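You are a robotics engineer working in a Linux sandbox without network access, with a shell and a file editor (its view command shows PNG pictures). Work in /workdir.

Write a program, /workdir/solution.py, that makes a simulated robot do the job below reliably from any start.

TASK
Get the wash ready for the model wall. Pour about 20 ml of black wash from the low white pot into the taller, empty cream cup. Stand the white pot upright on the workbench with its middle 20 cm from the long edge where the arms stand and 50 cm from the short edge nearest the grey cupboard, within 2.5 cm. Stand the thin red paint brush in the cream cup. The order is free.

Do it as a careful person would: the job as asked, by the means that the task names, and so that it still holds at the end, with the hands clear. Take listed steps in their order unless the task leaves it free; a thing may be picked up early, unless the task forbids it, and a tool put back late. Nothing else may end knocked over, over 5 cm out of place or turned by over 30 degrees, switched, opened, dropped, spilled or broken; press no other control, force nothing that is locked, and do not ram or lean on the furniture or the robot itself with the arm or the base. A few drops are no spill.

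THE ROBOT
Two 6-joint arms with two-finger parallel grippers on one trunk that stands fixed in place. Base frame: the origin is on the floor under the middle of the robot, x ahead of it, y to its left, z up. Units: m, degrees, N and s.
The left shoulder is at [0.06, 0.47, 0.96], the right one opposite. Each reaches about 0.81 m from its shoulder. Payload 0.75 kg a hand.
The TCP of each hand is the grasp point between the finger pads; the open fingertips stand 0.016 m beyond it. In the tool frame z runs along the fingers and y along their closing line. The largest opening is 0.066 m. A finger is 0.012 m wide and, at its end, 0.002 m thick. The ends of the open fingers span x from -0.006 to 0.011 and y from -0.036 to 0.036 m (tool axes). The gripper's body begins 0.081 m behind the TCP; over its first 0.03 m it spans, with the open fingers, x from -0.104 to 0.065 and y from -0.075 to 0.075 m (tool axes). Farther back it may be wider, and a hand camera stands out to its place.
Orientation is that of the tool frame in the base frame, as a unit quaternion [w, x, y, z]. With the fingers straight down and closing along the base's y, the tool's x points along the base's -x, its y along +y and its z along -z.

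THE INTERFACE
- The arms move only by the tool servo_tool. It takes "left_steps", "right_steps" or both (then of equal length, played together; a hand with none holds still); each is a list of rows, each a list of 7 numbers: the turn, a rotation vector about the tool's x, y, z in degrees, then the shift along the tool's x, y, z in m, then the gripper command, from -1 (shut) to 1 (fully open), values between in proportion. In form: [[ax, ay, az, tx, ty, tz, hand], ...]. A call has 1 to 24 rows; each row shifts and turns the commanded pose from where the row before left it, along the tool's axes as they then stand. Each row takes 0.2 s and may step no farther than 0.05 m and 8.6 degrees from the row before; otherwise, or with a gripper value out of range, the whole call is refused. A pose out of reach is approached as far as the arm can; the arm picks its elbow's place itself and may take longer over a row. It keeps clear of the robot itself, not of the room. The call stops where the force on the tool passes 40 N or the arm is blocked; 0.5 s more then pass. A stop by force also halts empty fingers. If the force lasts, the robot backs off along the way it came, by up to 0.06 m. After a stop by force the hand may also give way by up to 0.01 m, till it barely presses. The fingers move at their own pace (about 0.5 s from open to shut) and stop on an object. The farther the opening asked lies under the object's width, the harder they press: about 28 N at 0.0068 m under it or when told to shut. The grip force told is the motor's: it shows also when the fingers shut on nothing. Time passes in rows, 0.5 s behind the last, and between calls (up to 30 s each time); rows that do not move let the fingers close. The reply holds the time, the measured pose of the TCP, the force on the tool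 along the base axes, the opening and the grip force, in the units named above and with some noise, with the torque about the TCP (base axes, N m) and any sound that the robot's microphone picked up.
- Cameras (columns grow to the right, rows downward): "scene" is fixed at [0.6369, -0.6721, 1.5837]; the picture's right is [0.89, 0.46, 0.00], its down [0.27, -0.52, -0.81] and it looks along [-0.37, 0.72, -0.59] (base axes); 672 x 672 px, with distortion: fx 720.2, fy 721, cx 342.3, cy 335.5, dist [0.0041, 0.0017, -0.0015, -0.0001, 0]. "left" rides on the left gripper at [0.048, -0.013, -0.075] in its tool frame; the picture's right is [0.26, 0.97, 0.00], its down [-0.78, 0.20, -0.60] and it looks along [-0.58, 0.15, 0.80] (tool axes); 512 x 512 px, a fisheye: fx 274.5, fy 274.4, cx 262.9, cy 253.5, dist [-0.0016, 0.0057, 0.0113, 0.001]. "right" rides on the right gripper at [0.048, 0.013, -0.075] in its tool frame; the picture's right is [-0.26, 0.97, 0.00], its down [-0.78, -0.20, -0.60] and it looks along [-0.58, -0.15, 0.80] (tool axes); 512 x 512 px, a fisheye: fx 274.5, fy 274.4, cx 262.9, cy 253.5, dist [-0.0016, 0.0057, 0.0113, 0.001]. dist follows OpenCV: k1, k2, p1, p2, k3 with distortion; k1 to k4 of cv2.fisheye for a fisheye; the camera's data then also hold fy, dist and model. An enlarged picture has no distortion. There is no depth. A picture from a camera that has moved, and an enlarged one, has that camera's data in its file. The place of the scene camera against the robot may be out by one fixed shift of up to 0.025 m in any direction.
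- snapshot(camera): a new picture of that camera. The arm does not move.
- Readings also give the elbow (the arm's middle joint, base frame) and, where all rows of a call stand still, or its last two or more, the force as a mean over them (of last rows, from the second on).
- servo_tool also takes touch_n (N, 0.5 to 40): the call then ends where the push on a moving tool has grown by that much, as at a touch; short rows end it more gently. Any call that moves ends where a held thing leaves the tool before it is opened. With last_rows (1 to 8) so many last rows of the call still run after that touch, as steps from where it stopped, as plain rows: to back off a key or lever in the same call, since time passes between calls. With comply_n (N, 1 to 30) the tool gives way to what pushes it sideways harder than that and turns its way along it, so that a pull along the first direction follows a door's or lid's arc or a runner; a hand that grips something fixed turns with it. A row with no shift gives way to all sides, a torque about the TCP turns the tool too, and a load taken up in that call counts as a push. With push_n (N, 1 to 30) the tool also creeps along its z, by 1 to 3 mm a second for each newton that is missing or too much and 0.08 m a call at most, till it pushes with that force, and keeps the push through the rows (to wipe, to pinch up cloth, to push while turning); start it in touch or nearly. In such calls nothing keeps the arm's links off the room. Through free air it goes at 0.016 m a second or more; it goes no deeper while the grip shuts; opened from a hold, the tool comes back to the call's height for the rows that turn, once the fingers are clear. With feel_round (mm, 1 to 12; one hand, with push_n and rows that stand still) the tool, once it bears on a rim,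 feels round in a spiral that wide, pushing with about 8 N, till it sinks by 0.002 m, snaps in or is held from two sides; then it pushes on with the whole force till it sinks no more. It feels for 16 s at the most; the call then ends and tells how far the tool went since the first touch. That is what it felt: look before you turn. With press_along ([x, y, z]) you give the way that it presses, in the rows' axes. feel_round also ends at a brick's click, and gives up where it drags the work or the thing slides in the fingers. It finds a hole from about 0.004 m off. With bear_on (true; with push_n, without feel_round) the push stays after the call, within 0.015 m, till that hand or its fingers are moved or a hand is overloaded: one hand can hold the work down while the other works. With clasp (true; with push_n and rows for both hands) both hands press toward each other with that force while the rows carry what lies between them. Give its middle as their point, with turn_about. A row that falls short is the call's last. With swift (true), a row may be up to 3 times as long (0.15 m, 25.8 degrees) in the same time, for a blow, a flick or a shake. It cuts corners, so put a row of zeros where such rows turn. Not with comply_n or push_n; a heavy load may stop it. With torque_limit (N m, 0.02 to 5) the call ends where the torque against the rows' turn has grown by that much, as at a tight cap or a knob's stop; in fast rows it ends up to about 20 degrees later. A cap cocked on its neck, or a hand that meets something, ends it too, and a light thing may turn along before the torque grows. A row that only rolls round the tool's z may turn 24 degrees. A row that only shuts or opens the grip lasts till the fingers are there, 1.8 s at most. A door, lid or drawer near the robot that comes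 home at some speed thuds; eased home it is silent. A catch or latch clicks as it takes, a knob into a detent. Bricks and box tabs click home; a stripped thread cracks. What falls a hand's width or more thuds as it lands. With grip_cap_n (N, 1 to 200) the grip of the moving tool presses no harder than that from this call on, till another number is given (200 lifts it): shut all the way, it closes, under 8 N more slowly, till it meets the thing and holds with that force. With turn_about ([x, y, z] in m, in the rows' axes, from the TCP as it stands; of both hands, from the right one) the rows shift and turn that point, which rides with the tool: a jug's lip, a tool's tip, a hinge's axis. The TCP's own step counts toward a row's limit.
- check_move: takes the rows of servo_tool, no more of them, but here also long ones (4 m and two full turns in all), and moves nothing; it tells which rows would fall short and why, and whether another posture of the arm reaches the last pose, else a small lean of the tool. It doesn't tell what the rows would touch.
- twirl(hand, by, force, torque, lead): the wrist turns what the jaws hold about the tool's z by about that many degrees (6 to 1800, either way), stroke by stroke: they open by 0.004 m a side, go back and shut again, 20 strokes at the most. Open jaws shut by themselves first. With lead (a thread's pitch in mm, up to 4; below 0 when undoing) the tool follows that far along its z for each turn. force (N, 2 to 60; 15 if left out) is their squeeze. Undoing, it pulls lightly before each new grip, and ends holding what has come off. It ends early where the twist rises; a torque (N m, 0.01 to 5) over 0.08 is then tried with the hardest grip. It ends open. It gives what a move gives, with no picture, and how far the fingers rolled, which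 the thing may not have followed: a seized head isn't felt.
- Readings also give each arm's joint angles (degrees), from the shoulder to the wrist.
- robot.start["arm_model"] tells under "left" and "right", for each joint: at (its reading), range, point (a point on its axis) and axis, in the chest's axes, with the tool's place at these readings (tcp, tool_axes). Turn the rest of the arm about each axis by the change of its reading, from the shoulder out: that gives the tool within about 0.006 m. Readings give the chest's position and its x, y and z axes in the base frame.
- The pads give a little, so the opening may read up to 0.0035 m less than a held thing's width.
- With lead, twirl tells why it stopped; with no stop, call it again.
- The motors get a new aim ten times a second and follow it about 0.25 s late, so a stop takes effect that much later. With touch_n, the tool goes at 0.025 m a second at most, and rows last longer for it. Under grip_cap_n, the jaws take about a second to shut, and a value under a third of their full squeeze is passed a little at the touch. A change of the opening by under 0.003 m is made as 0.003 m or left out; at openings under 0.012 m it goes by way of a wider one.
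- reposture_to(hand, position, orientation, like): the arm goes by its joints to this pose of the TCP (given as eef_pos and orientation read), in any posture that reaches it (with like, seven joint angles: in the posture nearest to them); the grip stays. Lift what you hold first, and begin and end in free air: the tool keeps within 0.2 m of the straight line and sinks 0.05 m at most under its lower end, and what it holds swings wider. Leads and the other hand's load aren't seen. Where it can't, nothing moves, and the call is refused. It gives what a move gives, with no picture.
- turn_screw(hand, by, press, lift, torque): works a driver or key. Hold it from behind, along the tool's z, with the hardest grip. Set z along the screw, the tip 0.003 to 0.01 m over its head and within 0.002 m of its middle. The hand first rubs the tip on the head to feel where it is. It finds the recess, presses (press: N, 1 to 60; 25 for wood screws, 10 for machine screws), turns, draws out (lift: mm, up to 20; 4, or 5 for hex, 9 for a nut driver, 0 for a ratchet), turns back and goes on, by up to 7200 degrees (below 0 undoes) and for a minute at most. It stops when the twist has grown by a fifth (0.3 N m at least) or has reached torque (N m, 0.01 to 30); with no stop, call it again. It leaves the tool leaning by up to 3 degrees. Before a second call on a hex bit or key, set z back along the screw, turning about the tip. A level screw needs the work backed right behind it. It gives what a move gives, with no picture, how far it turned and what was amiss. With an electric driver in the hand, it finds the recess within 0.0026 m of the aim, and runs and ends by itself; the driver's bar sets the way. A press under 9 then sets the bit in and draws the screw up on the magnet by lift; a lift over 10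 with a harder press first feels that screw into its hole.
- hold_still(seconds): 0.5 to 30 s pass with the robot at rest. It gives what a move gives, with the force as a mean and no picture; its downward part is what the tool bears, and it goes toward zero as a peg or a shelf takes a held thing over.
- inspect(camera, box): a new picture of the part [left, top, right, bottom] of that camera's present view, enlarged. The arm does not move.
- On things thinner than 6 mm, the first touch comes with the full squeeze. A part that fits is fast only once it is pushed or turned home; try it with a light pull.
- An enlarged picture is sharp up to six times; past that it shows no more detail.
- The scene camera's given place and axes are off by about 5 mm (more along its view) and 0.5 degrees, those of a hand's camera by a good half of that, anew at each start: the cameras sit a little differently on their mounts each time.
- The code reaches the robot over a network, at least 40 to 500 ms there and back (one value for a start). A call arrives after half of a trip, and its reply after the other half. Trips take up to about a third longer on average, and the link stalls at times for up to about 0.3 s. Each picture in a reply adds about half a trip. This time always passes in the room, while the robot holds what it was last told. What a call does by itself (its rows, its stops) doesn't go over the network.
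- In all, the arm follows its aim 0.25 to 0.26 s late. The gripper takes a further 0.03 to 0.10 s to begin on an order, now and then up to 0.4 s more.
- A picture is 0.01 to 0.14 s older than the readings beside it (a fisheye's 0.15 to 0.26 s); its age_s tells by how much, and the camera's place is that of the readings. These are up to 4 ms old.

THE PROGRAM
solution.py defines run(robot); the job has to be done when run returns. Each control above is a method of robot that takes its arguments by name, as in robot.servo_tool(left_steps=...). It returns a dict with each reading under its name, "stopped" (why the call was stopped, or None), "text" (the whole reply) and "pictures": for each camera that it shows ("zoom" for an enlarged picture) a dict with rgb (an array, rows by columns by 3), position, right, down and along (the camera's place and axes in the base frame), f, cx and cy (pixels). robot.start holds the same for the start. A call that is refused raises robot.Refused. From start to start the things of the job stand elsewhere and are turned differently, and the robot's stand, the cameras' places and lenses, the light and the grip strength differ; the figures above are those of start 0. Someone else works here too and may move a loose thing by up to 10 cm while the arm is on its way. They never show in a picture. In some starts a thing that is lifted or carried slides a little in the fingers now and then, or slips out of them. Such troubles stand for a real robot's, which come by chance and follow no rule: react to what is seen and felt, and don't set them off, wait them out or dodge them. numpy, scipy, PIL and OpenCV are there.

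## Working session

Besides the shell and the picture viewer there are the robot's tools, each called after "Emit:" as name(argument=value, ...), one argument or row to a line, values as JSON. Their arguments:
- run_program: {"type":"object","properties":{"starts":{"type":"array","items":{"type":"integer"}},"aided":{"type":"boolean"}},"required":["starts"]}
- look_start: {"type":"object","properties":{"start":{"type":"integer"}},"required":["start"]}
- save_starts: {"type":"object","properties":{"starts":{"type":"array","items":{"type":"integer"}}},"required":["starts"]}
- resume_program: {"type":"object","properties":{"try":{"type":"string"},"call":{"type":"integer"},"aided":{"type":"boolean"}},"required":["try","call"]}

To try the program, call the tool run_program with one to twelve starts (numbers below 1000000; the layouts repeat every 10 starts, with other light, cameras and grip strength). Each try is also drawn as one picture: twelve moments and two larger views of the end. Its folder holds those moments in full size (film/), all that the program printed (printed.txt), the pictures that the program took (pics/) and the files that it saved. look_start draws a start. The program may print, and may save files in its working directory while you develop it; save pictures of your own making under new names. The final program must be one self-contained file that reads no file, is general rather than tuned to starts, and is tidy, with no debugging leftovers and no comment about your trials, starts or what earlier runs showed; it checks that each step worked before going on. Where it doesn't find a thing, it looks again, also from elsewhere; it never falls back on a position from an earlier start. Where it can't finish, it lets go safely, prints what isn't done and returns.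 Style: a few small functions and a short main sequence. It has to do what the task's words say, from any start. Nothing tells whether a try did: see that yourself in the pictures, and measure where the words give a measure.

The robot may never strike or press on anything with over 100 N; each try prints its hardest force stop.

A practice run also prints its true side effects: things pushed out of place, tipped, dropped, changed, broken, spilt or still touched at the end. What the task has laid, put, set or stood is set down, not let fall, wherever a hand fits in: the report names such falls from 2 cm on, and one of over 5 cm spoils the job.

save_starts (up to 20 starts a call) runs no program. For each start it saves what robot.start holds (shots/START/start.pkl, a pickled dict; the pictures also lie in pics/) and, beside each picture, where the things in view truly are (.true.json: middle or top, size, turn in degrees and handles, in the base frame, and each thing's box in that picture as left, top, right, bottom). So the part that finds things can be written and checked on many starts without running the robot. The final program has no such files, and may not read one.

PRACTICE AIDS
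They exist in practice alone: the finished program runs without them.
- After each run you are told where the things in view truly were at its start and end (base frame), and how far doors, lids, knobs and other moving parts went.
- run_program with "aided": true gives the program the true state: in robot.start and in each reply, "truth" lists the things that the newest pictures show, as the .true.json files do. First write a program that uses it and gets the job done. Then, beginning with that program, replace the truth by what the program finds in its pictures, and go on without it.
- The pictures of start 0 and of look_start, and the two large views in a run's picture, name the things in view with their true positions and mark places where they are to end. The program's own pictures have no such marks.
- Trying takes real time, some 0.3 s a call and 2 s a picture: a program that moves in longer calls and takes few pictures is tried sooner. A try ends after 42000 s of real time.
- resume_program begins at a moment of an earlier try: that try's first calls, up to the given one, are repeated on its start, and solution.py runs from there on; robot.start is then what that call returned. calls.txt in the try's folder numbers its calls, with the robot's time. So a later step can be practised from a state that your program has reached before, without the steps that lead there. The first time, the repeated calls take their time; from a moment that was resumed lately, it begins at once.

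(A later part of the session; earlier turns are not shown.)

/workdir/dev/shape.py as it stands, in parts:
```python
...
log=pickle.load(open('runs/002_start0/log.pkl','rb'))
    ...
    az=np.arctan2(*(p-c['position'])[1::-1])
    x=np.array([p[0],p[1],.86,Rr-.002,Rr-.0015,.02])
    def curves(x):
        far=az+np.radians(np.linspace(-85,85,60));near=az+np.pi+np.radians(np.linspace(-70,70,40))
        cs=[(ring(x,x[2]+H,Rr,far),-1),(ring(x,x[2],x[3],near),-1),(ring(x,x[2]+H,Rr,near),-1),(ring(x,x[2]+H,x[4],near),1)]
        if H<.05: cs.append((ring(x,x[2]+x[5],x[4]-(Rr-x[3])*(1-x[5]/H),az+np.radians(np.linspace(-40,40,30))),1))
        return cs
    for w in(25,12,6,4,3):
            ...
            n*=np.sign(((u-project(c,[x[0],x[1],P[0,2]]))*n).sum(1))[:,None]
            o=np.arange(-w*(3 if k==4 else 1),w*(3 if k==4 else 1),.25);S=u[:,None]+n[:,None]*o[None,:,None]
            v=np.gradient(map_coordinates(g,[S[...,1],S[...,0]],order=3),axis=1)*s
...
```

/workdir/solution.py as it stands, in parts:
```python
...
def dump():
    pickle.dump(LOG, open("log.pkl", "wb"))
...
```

View /workdir/dev/v.png

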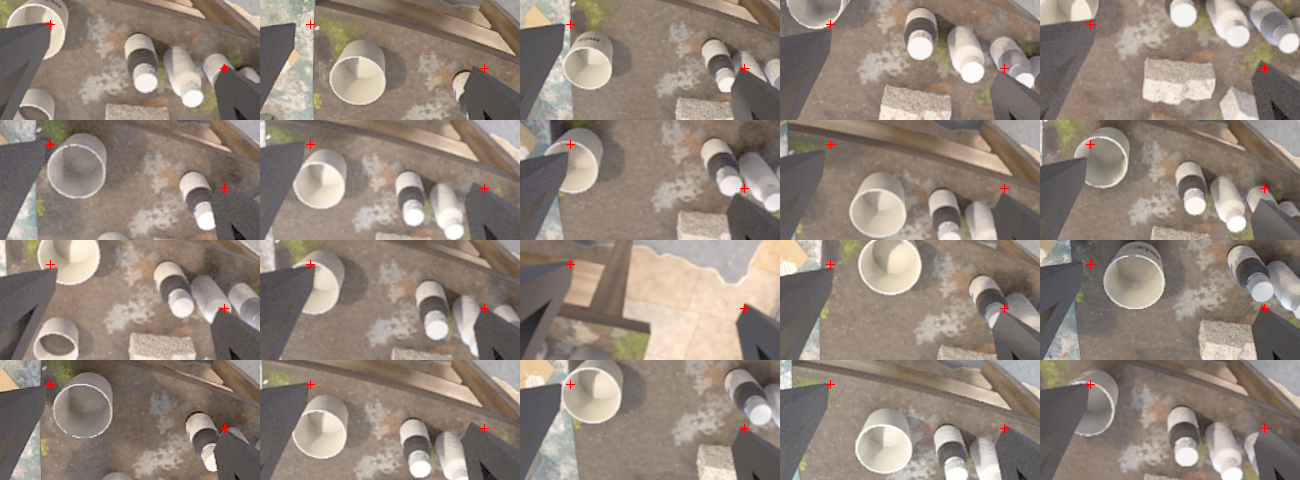

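```bash
cd /workdir && python3 - <<'E'
s=open('dev/shape.py').read()
s=s.replace("x=np.array([p[0],p[1],.86,Rr-.002,Rr-.0015,.02])","x=np.array([p[0],p[1],.86,Rr-.005,Rr-.0015,.02,Rr-.004])")
s=s.replace("(Rr-x[3])*(1-x[5]/H)","(Rr-x[6])*(1-x[5]/H)")
s=s.replace("        return cs","""        v=c['position']-[x[0],x[1],x[2]];a0=np.arccos((x[6]+(Rr-x[6])/H*v[2])/np.hypot(*v[:2]));h=np.linspace(.12,.95,30)
        for sg in((1,) if H>.05 else (-1,)):
            a=az+np.pi+sg*a0;r=x[6]+(Rr-x[6])*h
            cs.append((np.c_[x[0]+r*np.cos(a),x[1]+r*np.sin(a),x[2]+H*h],-1))
        return cs""")
s=s.replace("(3 if k==4 else 1)","(3 if k==4 and H<.05 else 1)")
open('dev/shape.py','w').write(s)
E
python3 dev/shape.py
mkdir -p src; cat > src/a_core.py <<'E'
"""Pour 20 ml of wash into the cream cup, stand the white pot on its spot, stand the red brush in the cup."""
from collections import namedtuple
from itertools import product

import cv2
import numpy as np
from scipy.linalg import block_diag
from scipy.optimize import brentq, least_squares
from scipy.spatial.transform import Rotation

BENCH_Z = 0.86
UP = np.array([0.0, 0.0, 1.0])


class Trouble(Exception):
    """A step did not work."""


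# ---------------------------------------------------------------- geometry

def unit(v):
    return v / np.linalg.norm(v, axis=-1, keepdims=True)


def turn(vector):
    return cv2.Rodrigues(np.array(vector, float))[0]


def pose(position, rotation=np.eye(3)):
    return np.block([[rotation, np.reshape(position, (3, 1))], [np.zeros(3), 1.0]])


def gap(start, end):
    """Shift and turn, in base axes, that lead from one pose to another."""
    return np.r_[end[:3, 3] - start[:3, 3], Rotation.from_matrix(end[:3, :3] @ start[:3, :3].T).as_rotvec()]


def nudged(start, step):
    """A pose shifted by step[:3] and turned by step[3:], in base axes."""
    return pose(start[:3, 3] + step[:3], turn(step[3:]) @ start[:3, :3])


def shifted(start, shift):
    return pose(start[:3, 3] + shift, start[:3, :3])


def placed(frame, points):
    return np.asarray(points) @ frame[:3, :3].T + frame[:3, 3]


def leaning(heading, tilt):
    """Axes whose z leans from upright by `tilt` toward `heading` (degrees)."""
    return Rotation.from_euler("ZY", [heading, tilt], degrees=True).as_matrix()


def pointing(heading, pitch=0.0):
    """Tool axes with the fingers raised from straight down by `pitch` toward `heading`."""
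    return leaning(heading, 180.0 - pitch)


def heading_of(vector):
    return np.degrees(np.arctan2(vector[1], vector[0]))


def toward(heading):
    return leaning(heading, 0.0)[:, 0]


def plane_grid(middle, reach, step, z):
    """Points of a level square, rows along x and columns along y."""
    ticks = np.arange(-reach, reach, step)
    return np.stack(np.meshgrid(middle[0] + ticks, middle[1] + ticks, [z], indexing="ij"), -1)[:, :, 0]


# ---------------------------------------------------------------- arms

class Arm:
    """Moves one arm along checked joint paths, allowing for joint friction and for its reading errors."""

    JOINTS = [0, 1, 3, 4, 5, 6]
    # Degrees by which the command has to lead each joint when it runs down, and when it runs up.
    LEAD = np.array([[-0.35, -1.7, -1.1, -0.3, -0.45, -0.3], [0.35, 0.0, 0.45, 0.3, 0.35, 0.3]])
    # Likely sizes of the reading errors: turn and shift by joint, shift of the arm, shift and turn of the camera.
    DOUBT = np.r_[1.0, 1.0, 1.0, 3.0, 3.0, 3.0, 0.5, 0.5, 0.5, 1.3, 1.3, 0.1, [0.003] * 3, [0.0035] * 3, [0.005] * 3]

    def __init__(self, robot, side):
        self.robot, self.side = robot, side
        model = robot.start["arm_model"][side]
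        self.rest, self.limits, points, axes = (
            np.array(model[key], float)[self.JOINTS] for key in ("at", "range", "point", "axis"))
        chest = pose(robot.start["chest position"], np.transpose(robot.start["chest axes"]))
        self.points, self.axes = placed(chest, points), unit(axes) @ chest[:3, :3].T
        self.rest_pose = chest @ pose(model["tcp"], Rotation.from_matrix(np.transpose(model["tool_axes"])).as_matrix())
        self.shoulder = self.points[1]
        self.errors = np.zeros(len(self.DOUBT))
        self.lead, self.running = self.LEAD.copy(), np.zeros(6)
        self.jaws = 1.0
        self.command = self.read(robot.start)

    def read(self, reply):
        self.joints = np.array(reply[self.side + "_joint angles"], float)[self.JOINTS]
        self.width = reply[self.side + "_width"]
        rotation = Rotation.from_quat(np.roll(reply[self.side + "_orientation"], -1))
        return pose(reply[self.side + "_eef_pos"], rotation.as_matrix())

    def chain(self, joints):
        """The tool's pose as the motors tell it, and its change for a degree of each joint."""
        rotation, origin, points, axes = np.eye(3), np.zeros(3), [], []
        for point, axis, angle in zip(self.points, self.axes, np.radians(joints - self.rest)):
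            points.append(rotation @ point + origin)
            axes.append(rotation @ axis)
            rotation = rotation @ turn(axis * angle)
            origin = points[-1] - rotation @ point
        tool = pose(origin, rotation) @ self.rest_pose
        return tool, np.radians(np.c_[np.cross(axes, tool[:3, 3] - points), axes].T)

    def true_chain(self, joints):
        tool, rates = self.chain(joints)
        error = np.r_[rates[:3] @ self.errors[6:12] + self.errors[12:15], rates[3:] @ self.errors[:6]]
        return nudged(tool, error), rates

    @property
    def tool(self):
        return self.true_chain(self.joints)[0]

    def camera_rates(self, position):
        """How each reading error shifts and turns the hand's camera in the present posture."""
        tool, rates = self.chain(self.joints)
        swing = np.cross(rates[3:].T, position - tool[:3, 3]).T
        return np.block([[swing, rates[:3], np.eye(3), tool[:3, :3], np.zeros((3, 3))],
                         [rates[3:], np.zeros((3, 12)), tool[:3, :3]]])

    def solve(self, goal, joints):
        """Joint angles near the given ones for a pose; None if out of reach or close to a singular posture."""
        low, high = self.limits.T + [[3.0], [-3.0]]
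        low[2], low[4] = 13.0, 12.0
        for _ in range(30):
            tool, rates = self.true_chain(joints)
            step = np.linalg.lstsq(rates, gap(tool, goal), rcond=None)[0]
            if np.abs(step).max() < 0.02:
                return joints
            joints = np.clip(joints + step / max(1.0, np.abs(step).max() / 25), low, high)
        return None

    def plan(self, goals, speed=1.0, joints=None):
        """Joint angles, row by row, along straight lines through the goals; None if the arm can't follow."""
        path = [self.joints if joints is None else joints]
        for goal in goals:
            start = self.true_chain(path[-1])[0]
            way = gap(start, goal)
            rows = int(max(np.linalg.norm(way[:3]) / 0.03, np.linalg.norm(way[3:]) / 0.1) / speed) + 1
            for row in range(1, rows + 1):
                path.append(self.solve(nudged(start, way * row / rows), path[-1]))
                if path[-1] is None or np.abs(path[-1] - path[-2]).max() > 30:
                    return None
        return path[1:]

    def follow(self, path, **options):
        """Run a joint path; False if the robot stopped it."""
        rows, before = [], self.joints
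        for joints in path:
            self.running = np.clip(self.running + (joints - before) / 0.1, -1, 1)
            lead = self.lead[0] + (self.lead[1] - self.lead[0]) * (self.running + 1) / 2
            way = gap(self.command, self.chain(joints + lead)[0])
            parts = int(max(np.linalg.norm(way[:3]) / 0.048, np.linalg.norm(way[3:]) / 0.145)) + 1
            for _ in range(parts):
                shift, twist = way.reshape(2, 3) @ self.command[:3, :3] / parts
                rows.append([*np.degrees(twist).tolist(), *shift.tolist(), self.jaws])
                self.command = nudged(self.command, way / parts)
            before = joints
        return all(self.send(rows[first:first + 24], **options) for first in range(0, len(rows), 24))

    def send(self, rows, **options):
        reply = self.robot.servo_tool(**{self.side + "_steps": rows}, **options)
        reached = self.read(reply)
        if reply["stopped"]:
            self.command, self.running = reached, np.zeros(6)
        return not reply["stopped"]

    def travel(self, path, exact=False):
        """Run a joint path through free air and see that the arm got there."""
        for _ in range(4 if exact else 1):
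            if not self.follow(path):
                raise Trouble(f"the {self.side} arm was stopped on its way")
            miss = gap(self.tool, self.true_chain(path[-1])[0])
            if np.linalg.norm(miss[:3]) > 0.025 or np.linalg.norm(miss[3:]) > 0.1:
                self.command = self.chain(self.joints)[0]
                raise Trouble(f"the {self.side} arm fell short of its aim")
            moved = np.array([self.running == -1, self.running == 1])
            self.lead = np.clip(self.lead + moved * (path[-1] - self.joints), self.LEAD - 1.5, self.LEAD + 1.5)
            if np.linalg.norm(miss[:3]) < 0.002 and np.linalg.norm(miss[3:]) < 0.009:
                break
            path = path[-1:]

    def move(self, *goals, speed=1.0, exact=False):
        path = self.plan(goals, speed)
        if path is None:
            raise Trouble(f"the {self.side} arm can't reach {goals[-1][:3, 3].round(2)}")
        self.travel(path, exact)

    def posture(self, goal):
        """Joint angles for a pose, whatever the present ones are."""
        reach = heading_of(goal[:3, 3] - self.shoulder) * self.axes[0, 2]
        found = (self.solve(goal, np.array([reach, 20, 70, 0, 80, roll], float)) for roll in (0, 120, -120))
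        return next((joints for joints in found if joints is not None), None)

    def swing(self, goal):
        """Go by the joints to a pose high over the bench."""
        end = self.posture(goal)
        if end is None:
            raise Trouble(f"the {self.side} arm can't reach {goal[:3, 3].round(2)}")
        rows = int((np.abs(end - self.joints) / [4, 4, 4, 7, 7, 7]).max()) + 2
        self.travel(list(np.linspace(self.joints, end, rows)[1:]))

    def set_jaws(self, opening):
        self.jaws = float(np.clip(opening / 0.033 - 1, -1, 1))
        self.send([[0.0] * 6 + [self.jaws]] * 4)


# ---------------------------------------------------------------- cameras

class View:
    """A picture with its camera; `rates` tells how the reading errors displace that camera."""

    def __init__(self, data, camera, rates, errors):
        self.rgb, self.camera, self.rates = data["rgb"], camera, rates
        self.focal, self.centre = np.array([data["f"], data.get("fy", data["f"])]), np.array([data["cx"], data["cy"]])
        self.dist, self.fisheye = data.get("dist", np.zeros(5)), data.get("model") == "fisheye"
        self.told = pose(data["position"], np.transpose([data["right"], data["down"], data["along"]]))
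        self.correct(rates @ errors)

    def correct(self, error):
        self.error, self.pose = error, nudged(self.told, error)
        self.position = self.pose[:3, 3]

    def project(self, points):
        x, y, z = np.moveaxis((points - self.position) @ self.pose[:3, :3], -1, 0)
        k = self.dist
        if self.fisheye:
            radius = np.hypot(x, y) + 1e-12
            angle = np.arctan2(radius, z)
            scale = angle * np.polyval([*k[::-1], 1], angle ** 2) / radius
            return np.stack([x * scale, y * scale], -1) * self.focal + self.centre
        x, y = np.clip([x, y] / np.maximum(z, 1e-6), -5, 5)
        r2 = x * x + y * y
        scale = np.polyval([k[4], k[1], k[0], 1], np.minimum(r2, 1.5)) + 2 * k[2] * y + 2 * k[3] * x
        return np.stack([x * scale + k[3] * r2, y * scale + k[2] * r2], -1) * self.focal + self.centre

    def sees(self, points):
        pixels = self.project(points)
        inside = ((pixels > 3) & (pixels < len(self.rgb) - 4)).all(-1)
        return inside & (np.linalg.norm((pixels - self.centre) / self.focal, axis=-1) < (1.1 if self.fisheye else 4))

    def colours(self, points):
        """The picture's colours at a grid of points in the room."""
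        return sample(self.rgb, self.project(points))


def sample(image, pixels):
    return cv2.remap(image, pixels.astype(np.float32), None, cv2.INTER_LINEAR, borderMode=cv2.BORDER_REPLICATE)


class Eyes:
    """Takes pictures, and learns the errors of arms and cameras by matching the bench top's marks between them."""

    MARK_Z = BENCH_Z + 0.001
    DOUBT = np.r_[Arm.DOUBT, Arm.DOUBT, [0.015] * 3, [0.006] * 3]

    def __init__(self, robot, left, right):
        self.robot, self.arms = robot, {"left": left, "right": right}
        self.errors = np.zeros(len(self.DOUBT))
        self.views, self.marks, self.links = [], [], []

    def view(self, data, camera):
        blocks = [arm.camera_rates(data["position"]) * (side == camera) for side, arm in self.arms.items()]
        return View(data, camera, np.hstack([*blocks, np.eye(6) * (camera == "scene")]), self.errors)

    def look(self, camera):
        return self.view(self.robot.snapshot(camera=camera)["pictures"][camera], camera)

    def zoom(self, view, points):
        """An enlarged new picture of these points, from a camera that has not moved since `view`."""
        pixels = view.project(points)
        middle, half = (pixels.max(0) + pixels.min(0)) / 2, np.ptp(pixels, axis=0).max() * 0.6 + 6
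        box = np.clip([*(middle - half), *(middle + half)], 0, len(view.rgb) - 1).astype(int).tolist()
        return self.view(self.robot.inspect(camera=view.camera, box=box)["pictures"]["zoom"], view.camera)

    def learn(self, view):
        self.views.append(view)
        self.marks.append(self.find_marks(view))
        for other in range(len(self.views) - 1):
            self.link(other, len(self.views) - 1)
        self.adjust()
        return view

    def find_marks(self, view):
        """Rays (camera axes) and descriptors of the marks in the picture laid flat on the bench."""
        middle, reach = ((0.55, 0.0), 0.55) if view.camera == "scene" else (view.position + 0.12 * view.pose[:3, 2], 0.3)
        grid = plane_grid(middle, reach, 0.001, self.MARK_Z)
        shade = np.log(view.colours(grid).mean(-1) + 8)
        flat = np.clip(128 + 220 * (shade - cv2.GaussianBlur(shade, (0, 0), 12)), 0, 255).astype(np.uint8)
        spots, descriptors = cv2.SIFT_create(5000).detectAndCompute(flat, view.sees(grid).astype(np.uint8))
        points = grid[0, 0] + 0.001 * np.reshape([(spot.pt[1], spot.pt[0], 0) for spot in spots], (-1, 3))
        return (points - view.position) @ view.pose[:3, :3], descriptors

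    def hits(self, index, rays):
        """Where rays meet the bench top, and how that moves with the camera's shift and turn."""
        view = self.views[index]
        rays = rays @ view.pose[:3, :3].T
        rays = rays * (self.MARK_Z - view.position[2]) / rays[:, 2:]
        slide = np.eye(3)[:2] - (rays[:, :2] / rays[:, 2:])[:, :, None] * UP
        return (view.position + rays)[:, :2], np.concatenate([slide, np.cross(rays[:, None], slide)], -1)

    def link(self, i, j):
        (rays_i, looks_i), (rays_j, looks_j) = self.marks[i], self.marks[j]
        if min(len(rays_i), len(rays_j)) < 20 or np.linalg.norm(self.views[i].position - self.views[j].position) < 0.06:
            return
        pairs = np.array([(best.trainIdx, best.queryIdx) for best, other in cv2.BFMatcher().knnMatch(looks_j, looks_i, 2)
                          if best.distance < 0.8 * other.distance], int).reshape(-1, 2)
        rays_i, rays_j = rays_i[pairs[:, 0]], rays_j[pairs[:, 1]]
        at_i, at_j = self.hits(i, rays_i)[0], self.hits(j, rays_j)[0]
        leeway = 0.025 if self.views[i].camera == self.views[j].camera else 0.09
        near = np.flatnonzero(np.linalg.norm(at_i - at_j, axis=1) < leeway)
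        if len(near) >= 15:
            near = near[cv2.findHomography(at_i[near], at_j[near], cv2.RANSAC, 0.0015)[1].ravel() > 0]
        if len(near) >= 15:
            near = near[::len(near) // 50 + 1]
            self.links.append((i, j, rays_i[near], rays_j[near]))

    def adjust(self):
        """Shift and turn all cameras, within their likely errors, till the matched marks coincide."""
        rates = np.vstack([view.rates for view in self.views])
        play = np.tile([0.0012] * 3 + [0.005] * 3, len(self.views))
        prior = np.linalg.inv(rates * self.DOUBT ** 2 @ rates.T + np.diag(play ** 2))
        for slack in (0.03, 0.01, 0.003, 0.002, 0.002):
            state = np.concatenate([view.error for view in self.views])
            matrix, slope = prior.copy(), prior @ state
            for i, j, rays_i, rays_j in self.links:
                (at_i, rates_i), (at_j, rates_j) = self.hits(i, rays_i), self.hits(j, rays_j)
                miss, both = (at_i - at_j).ravel(), np.concatenate([rates_i, -rates_j], -1).reshape(-1, 12)
                weighted = both.T / (1 + (miss / slack) ** 2) / 0.003 ** 2
                slots = np.r_[6 * i:6 * i + 6, 6 * j:6 * j + 6]
                matrix[np.ix_(slots, slots)] += weighted @ both
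                slope[slots] += weighted @ miss
            state -= np.linalg.solve(matrix, slope)
            for view, error in zip(self.views, state.reshape(-1, 6)):
                view.correct(error)
        self.errors = self.DOUBT ** 2 * (rates.T @ prior @ state)
        self.arms["left"].errors, self.arms["right"].errors = self.errors[:-6].reshape(2, -1)

E
cat > dev/trace.py <<'E'


# ---- development harness (not part of the solution)
import pickle, time as _time, traceback
_OUT = open("notes.txt", "w")
def note(*a):
    with np.printoptions(suppress=True, precision=4, linewidth=200):
        print(*a, file=_OUT, flush=True)
class _Rec:
    def __init__(s, robot):
        s.r, s.start, s.Refused, s.log, s.clock = robot, robot.start, robot.Refused, [("start", {}, robot.start)], 0
    def __getattr__(s, name):
        def call(**kw):
            r = getattr(s.r, name)(**kw); s.log.append((name, kw, r))
            s.clock = r.get("clock", s.clock)
            if r.get("stopped"): note("STOP", len(s.log) - 1, r["stopped"])
            extra = [k for k in r if k not in s.start and "allow a turn" not in k and name == "servo_tool"]
            if extra: note("EXTRA", len(s.log) - 1, {k: r[k] for k in extra})
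            return r
        return call
_follow = Arm.follow
def _f(self, path, **o):
    ok = _follow(self, path, **o)
    m = gap(self.true_chain(path[-1])[0], self.tool)
    note(" mv", len(self.robot.log) - 1, self.side, self.robot.clock, self.tool[:3, 3].round(3), "err", (m[:3] * 1000).round(1), np.degrees(m[3:]).round(1), "q", self.joints.round(0), "dq", (self.joints - path[-1]).round(1), "w", self.width)
    return ok
Arm.follow = _f
_run = run
def run(robot):
    rec = _Rec(robot)
    try:
        _run(rec)
    except Exception:
        note(traceback.format_exc()); raise
    finally:
        pickle.dump(rec.log, open("log.pkl", "wb"))
E
cat > dev/exp_survey.py <<'E'

SURVEY = [(0.45, 0.20, 1.08, 0, 0), (0.45, 0.20, 1.06, -100, 0), (0.52, 0.16, 1.06, -30, 35), (0.45, 0.20, 1.06, 90, 0),
          (0.42, 0.35, 1.14, 0, 0), (0.42, 0.50, 1.15, 0, 0), (0.40, 0.63, 1.15, 0, 0), (0.34, 0.74, 1.15, 0, 0), (0.33, 0.56, 1.15, 0, 0)]
def run(robot):
    left, right = Arm(robot, "left"), Arm(robot, "right")
    eyes = Eyes(robot, left, right)
    for camera in ("scene", "left", "right"):
        eyes.learn(eyes.view(robot.start["pictures"][camera], camera))
    for x, y, z, h, p in [(0.42, -0.22, 1.08, 0, 0), (0.42, -0.22, 1.06, 90, 0), (0.48, -0.18, 1.06, 20, 40), (0.40, -0.22, 1.06, -90, 0)]:
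        right.swing(pose([x, y, z], pointing(h, p))); eyes.learn(eyes.look("right"))
    right.swing(pose([0.25, -0.42, 1.13], pointing(0)))
    for x, y, z, h, p in SURVEY:
        left.swing(pose([x, y, z], pointing(h, p))); eyes.learn(eyes.look("left"))
    note("links", [(i, j, len(a)) for i, j, a, b in eyes.links])
    note("left", left.errors); note("right", right.errors); note("scene", eyes.errors[-6:])
    T = robot.start['truth']; T = {t['name']: t for t in (T if isinstance(T, list) else T['things'])}
    pot, cup, b = (np.array(T[n]['centre']) for n in ('wash pot', 'mixing cup', 'red paint brush'))
    cube = np.array(list(product((-.03, .03), repeat=3)))
    s = eyes.look("scene"); eyes.zoom(s, pot + cube)
    h = heading_of(pot - left.shoulder)
    left.swing(pose(pot - 0.03 * toward(h) + 0.12 * UP, pointing(h, 35)))
    v = eyes.learn(eyes.look("left")); eyes.zoom(v, pot + cube * .8)
    h = heading_of(cup - left.shoulder)
    left.swing(pose(cup - 0.15 * toward(h) + 0.19 * UP, pointing(h, 35)))
    v = eyes.learn(eyes.look("left"))
    g = pose([b[0], b[1] - .022, .863 + .016], pointing(-89))
    right.swing(shifted(g, .15 * UP)); right.move(shifted(g, .08 * UP + [0, .04, 0])); eyes.learn(eyes.look("right"))
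    right.move(shifted(g, .03 * UP), exact=True); right.move(shifted(g, .014 * UP), speed=.2)
    note("touch", right.follow(right.plan([shifted(g, -.012 * UP)], 0.07), touch_n=5), right.tool[2, 3])
    g = right.tool
    right.move(shifted(g, .001 * UP)); right.set_jaws(0); note("width", right.width)
    right.move(shifted(g, .03 * UP), speed=.3); eyes.look("right")
    right.move(shifted(g, .2 * UP + [.08, 0, 0]))
    h = heading_of(cup - right.shoulder) - 22
    def at(lean, z, ahead):
        R = pointing(h, 85) @ turn([0, 0, np.radians(lean)]); side = unit(R[:, 0] * [1, 1, 0])
        return pose(np.r_[cup[:2], z] + ahead * side - .112 * R[:, 0] - .011 * R[:, 2], R)
    lean = [0, 30, -30][int(round(cup[0] * 1000)) % 3]; note("lean", lean)
    right.swing(at(0, .98, 0)); right.move(at(0, .945, 0), exact=True)
    eyes.look("right"); eyes.look("left"); eyes.look("scene")
    right.move(at(0, .89, 0), speed=.3); right.move(at(lean, .867, .015 * (lean != 0)), speed=.3, exact=True)
    eyes.look("left"); eyes.look("scene")
    right.set_jaws(.012); right.set_jaws(.03)
    eyes.look("left"); eyes.look("scene")
    t = right.tool
    right.move(shifted(t, -.05 * t[:3, 2]), speed=.3); right.move(shifted(t, -.07 * t[:3, 2] + .1 * UP))
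    right.swing(pose([0.25, -0.42, 1.13], pointing(0)))
    robot.hold_still(seconds=5)
    eyes.look("left"); r = robot.snapshot(camera="scene"); T = r['truth']
    note([t for t in (T if isinstance(T, list) else T['things']) if t['name'] in ('red paint brush', 'mixing cup')])
E
cat src/a_core.py dev/exp_survey.py dev/trace.py > solution.py; python3 -c "import ast;ast.parse(open('solution.py').read())"
```

```text
[541.71 194.47 876.45  25.14  29.48  18.89  27.16] 0.5037636728876984
[400.09 196.92 874.79  26.28  31.54  23.96  28.41] 0.5350931928052711
/workdir/dev/shape.py:18: RuntimeWarning: invalid value encountered in arccos
  v=c['position']-[x[0],x[1],x[2]];a0=np.arccos((x[6]+(Rr-x[6])/H*v[2])/np.hypot(*v[:2]));h=np.linspace(.12,.95,30)
```

Emit:
run_program(
  starts=[4,12],
  aided=true,
)

```text
start 4: the program crashed; ended at 141 s after 66 calls; force stops 0; side effects: none; picture: runs/010_start4/film.png
truly, at the start (base frame, m): wash pot middle [0.655, 0.2, 0.883], turned -74.0 degrees; mixing cup middle [0.391, 0.174, 0.89], turned -106.0 degrees; workbench top [0.7, -0.14, 0.86], turned 90.0 degrees; red paint brush middle [0.309, -0.182, 0.867], turned 91.0 degrees; lid middle [0.35, 0.3, 0.953], turned 65.0 degrees; lid middle [0.358, 0.358, 0.953], turned 77.0 degrees; lid middle [0.35, 0.416, 0.953], turned 89.0 degrees; black paint bottle middle [0.35, 0.3, 0.909], turned 65.0 degrees; white paint bottle middle [0.358, 0.358, 0.909], turned 77.0 degrees; lid middle [0.358, 0.474, 0.953], turned 101.0 degrees; grey paint bottle middle [0.35, 0.416, 0.909], turned 89.0 degrees; dryer speed switch middle [0.437, -0.426, 0.91], slid to 0.0 (shut 0.0, open 0.02); small model wall middle [0.47, 0.33, 0.889], turned -84.0 degrees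; umber paint bottle middle [0.358, 0.474, 0.909], turned 101.0 degrees; dryer heat switch middle [0.431, -0.374, 0.902], slid to 0.01 (shut 0.0, open 0.02); lid middle [0.35, 0.532, 0.953], turned 113.0 degrees
truly, at the end (base frame, m): wash pot middle [0.655, 0.2, 0.883], turned -74.0 degrees; mixing cup middle [0.391, 0.175, 0.89], turned -106.0 degrees; workbench top [0.7, -0.14, 0.86], turned 90.0 degrees; red paint brush middle [0.421, 0.158, 0.931], turned 146.0 degrees; lid middle [0.35, 0.3, 0.953], turned 65.0 degrees; long palette middle [0.393, 0.034, 0.864], turned 90.0 degrees; lid middle [0.358, 0.358, 0.953], turned 77.0 degrees; rinse tin middle [0.528, 0.015, 0.901], turned 90.0 degrees; black paint bottle middle [0.35, 0.3, 0.909], turned 65.0 degrees; lid middle [0.35, 0.416, 0.953], turned 89.0 degrees; square palette middle [0.448, -0.038, 0.864], turned 90.0 degrees; white paint bottle middle [0.358, 0.358, 0.909], turned 77.0 degrees; small model wall middle [0.47, 0.33, 0.889], turned -84.0 degrees; grey paint bottle middle [0.35, 0.416, 0.909], turned 89.0 degrees; lid middle [0.358, 0.474, 0.953], turned 101.0 degrees; model wall middle [0.406, -0.1, 0.895], turned 137.0 degrees
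truly, parts that move: dryer speed switch slides from 0 (shut) to 20 (open) mm: 0 at the start, 0 to 0 on the way, 0 at the end; dryer heat switch slides from 0 (shut) to 20 (open) mm: 10 at the start, 10 to 10 on the way, 10 at the end; water spray bottle trigger turns from 0 (shut) to 20 (open) degrees: -0 at the start, -0 to -0 on the way, -0 at the end
Traceback (most recent call last):
  File "solution.py", line 432, in run
    _run(rec)
    ~~~~^^^^^
  File "solution.py", line 396, in run
    right.move(shifted(t, -.05 * t[:3, 2]), speed=.3); right.move(shifted(t, -.07 * t[:3, 2] + .1 * UP))
    ~~~~~~~~~~^^^^^^^^^^^^^^^^^^^^^^^^^^^^^^^^^^^^^^^
  File "solution.py", line 198, in move
    raise Trouble(f"the {self.side} arm can't reach {goals[-1][:3, 3].round(2)}")
<run_path>.Trouble: the right arm can't reach [0.38 0.11 0.97]

start 12: the program ran to its end; ended at 123 s after 71 calls; force stops 0; side effects: none; picture: runs/010_start12/film.png
truly, at the start (base frame, m): wash pot middle [0.645, 0.276, 0.883], turned 95.0 degrees; mixing cup middle [0.448, 0.172, 0.89], turned -75.0 degrees; workbench top [0.75, -0.09, 0.86], turned 90.0 degrees; red paint brush middle [0.359, -0.131, 0.867], turned 91.0 degrees; model wall middle [0.456, -0.05, 0.895], turned 137.0 degrees; lid middle [0.4, 0.582, 0.953], turned 113.0 degrees; brush pot middle [0.425, 0.67, 0.913], turned 90.0 degrees; ochre paint bottle middle [0.4, 0.582, 0.909], turned 113.0 degrees; lid middle [0.408, 0.524, 0.953], turned 101.0 degrees; cracked wall end middle [0.503, -0.094, 0.88], turned 137.0 degrees; long palette middle [0.443, 0.084, 0.864], turned 90.0 degrees; square palette middle [0.498, 0.012, 0.864], turned 90.0 degrees; umber paint bottle middle [0.408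, 0.524, 0.909], turned 101.0 degrees; lid middle [0.4, 0.466, 0.953], turned 89.0 degrees; green paint brush middle [0.56, -0.119, 0.866], turned 54.0 degrees; grey paint bottle middle [0.4, 0.466, 0.909], turned 89.0 degrees
truly, at the end (base frame, m): wash pot middle [0.645, 0.276, 0.883], turned 95.0 degrees; mixing cup middle [0.448, 0.172, 0.89], turned -75.0 degrees; workbench top [0.75, -0.09, 0.86], turned 90.0 degrees; red paint brush middle [0.37, -0.131, 0.867], turned 90.0 degrees; lid middle [0.4, 0.35, 0.953], turned 65.0 degrees; lid middle [0.408, 0.408, 0.953], turned 77.0 degrees; black paint bottle middle [0.4, 0.35, 0.909], turned 65.0 degrees; white paint bottle middle [0.408, 0.408, 0.909], turned 77.0 degrees; lid middle [0.4, 0.466, 0.953], turned 89.0 degrees; foam offcut middle [0.38, 0.132, 0.861], turned 140.0 degrees; grey paint bottle middle [0.4, 0.466, 0.909], turned 89.0 degrees; small model wall middle [0.52, 0.381, 0.889], turned -84.0 degrees; long palette middle [0.443, 0.084, 0.864], turned 90.0 degrees; lid middle [0.408, 0.524, 0.953], turned 101.0 degrees; umber paint bottle middle [0.408, 0.524, 0.909], turned 101.0 degrees; dryer heat switch middle [0.481, -0.324, 0.902], slid to 0.01 (shut 0.0, open 0.02)
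truly, parts that move: dryer heat switch slides from 0 (shut) to 20 (open) mm: 10 at the start, 10 to 10 on the way, 10 at the end; dryer speed switch slides from 0 (shut) to 20 (open) mm: 0 at the start, 0 to 0 on the way, 0 at the end; water spray bottle trigger turns from 0 (shut) to 20 (open) degrees: -0 at the start, -0 to -0 on the way, -0 at the end
```

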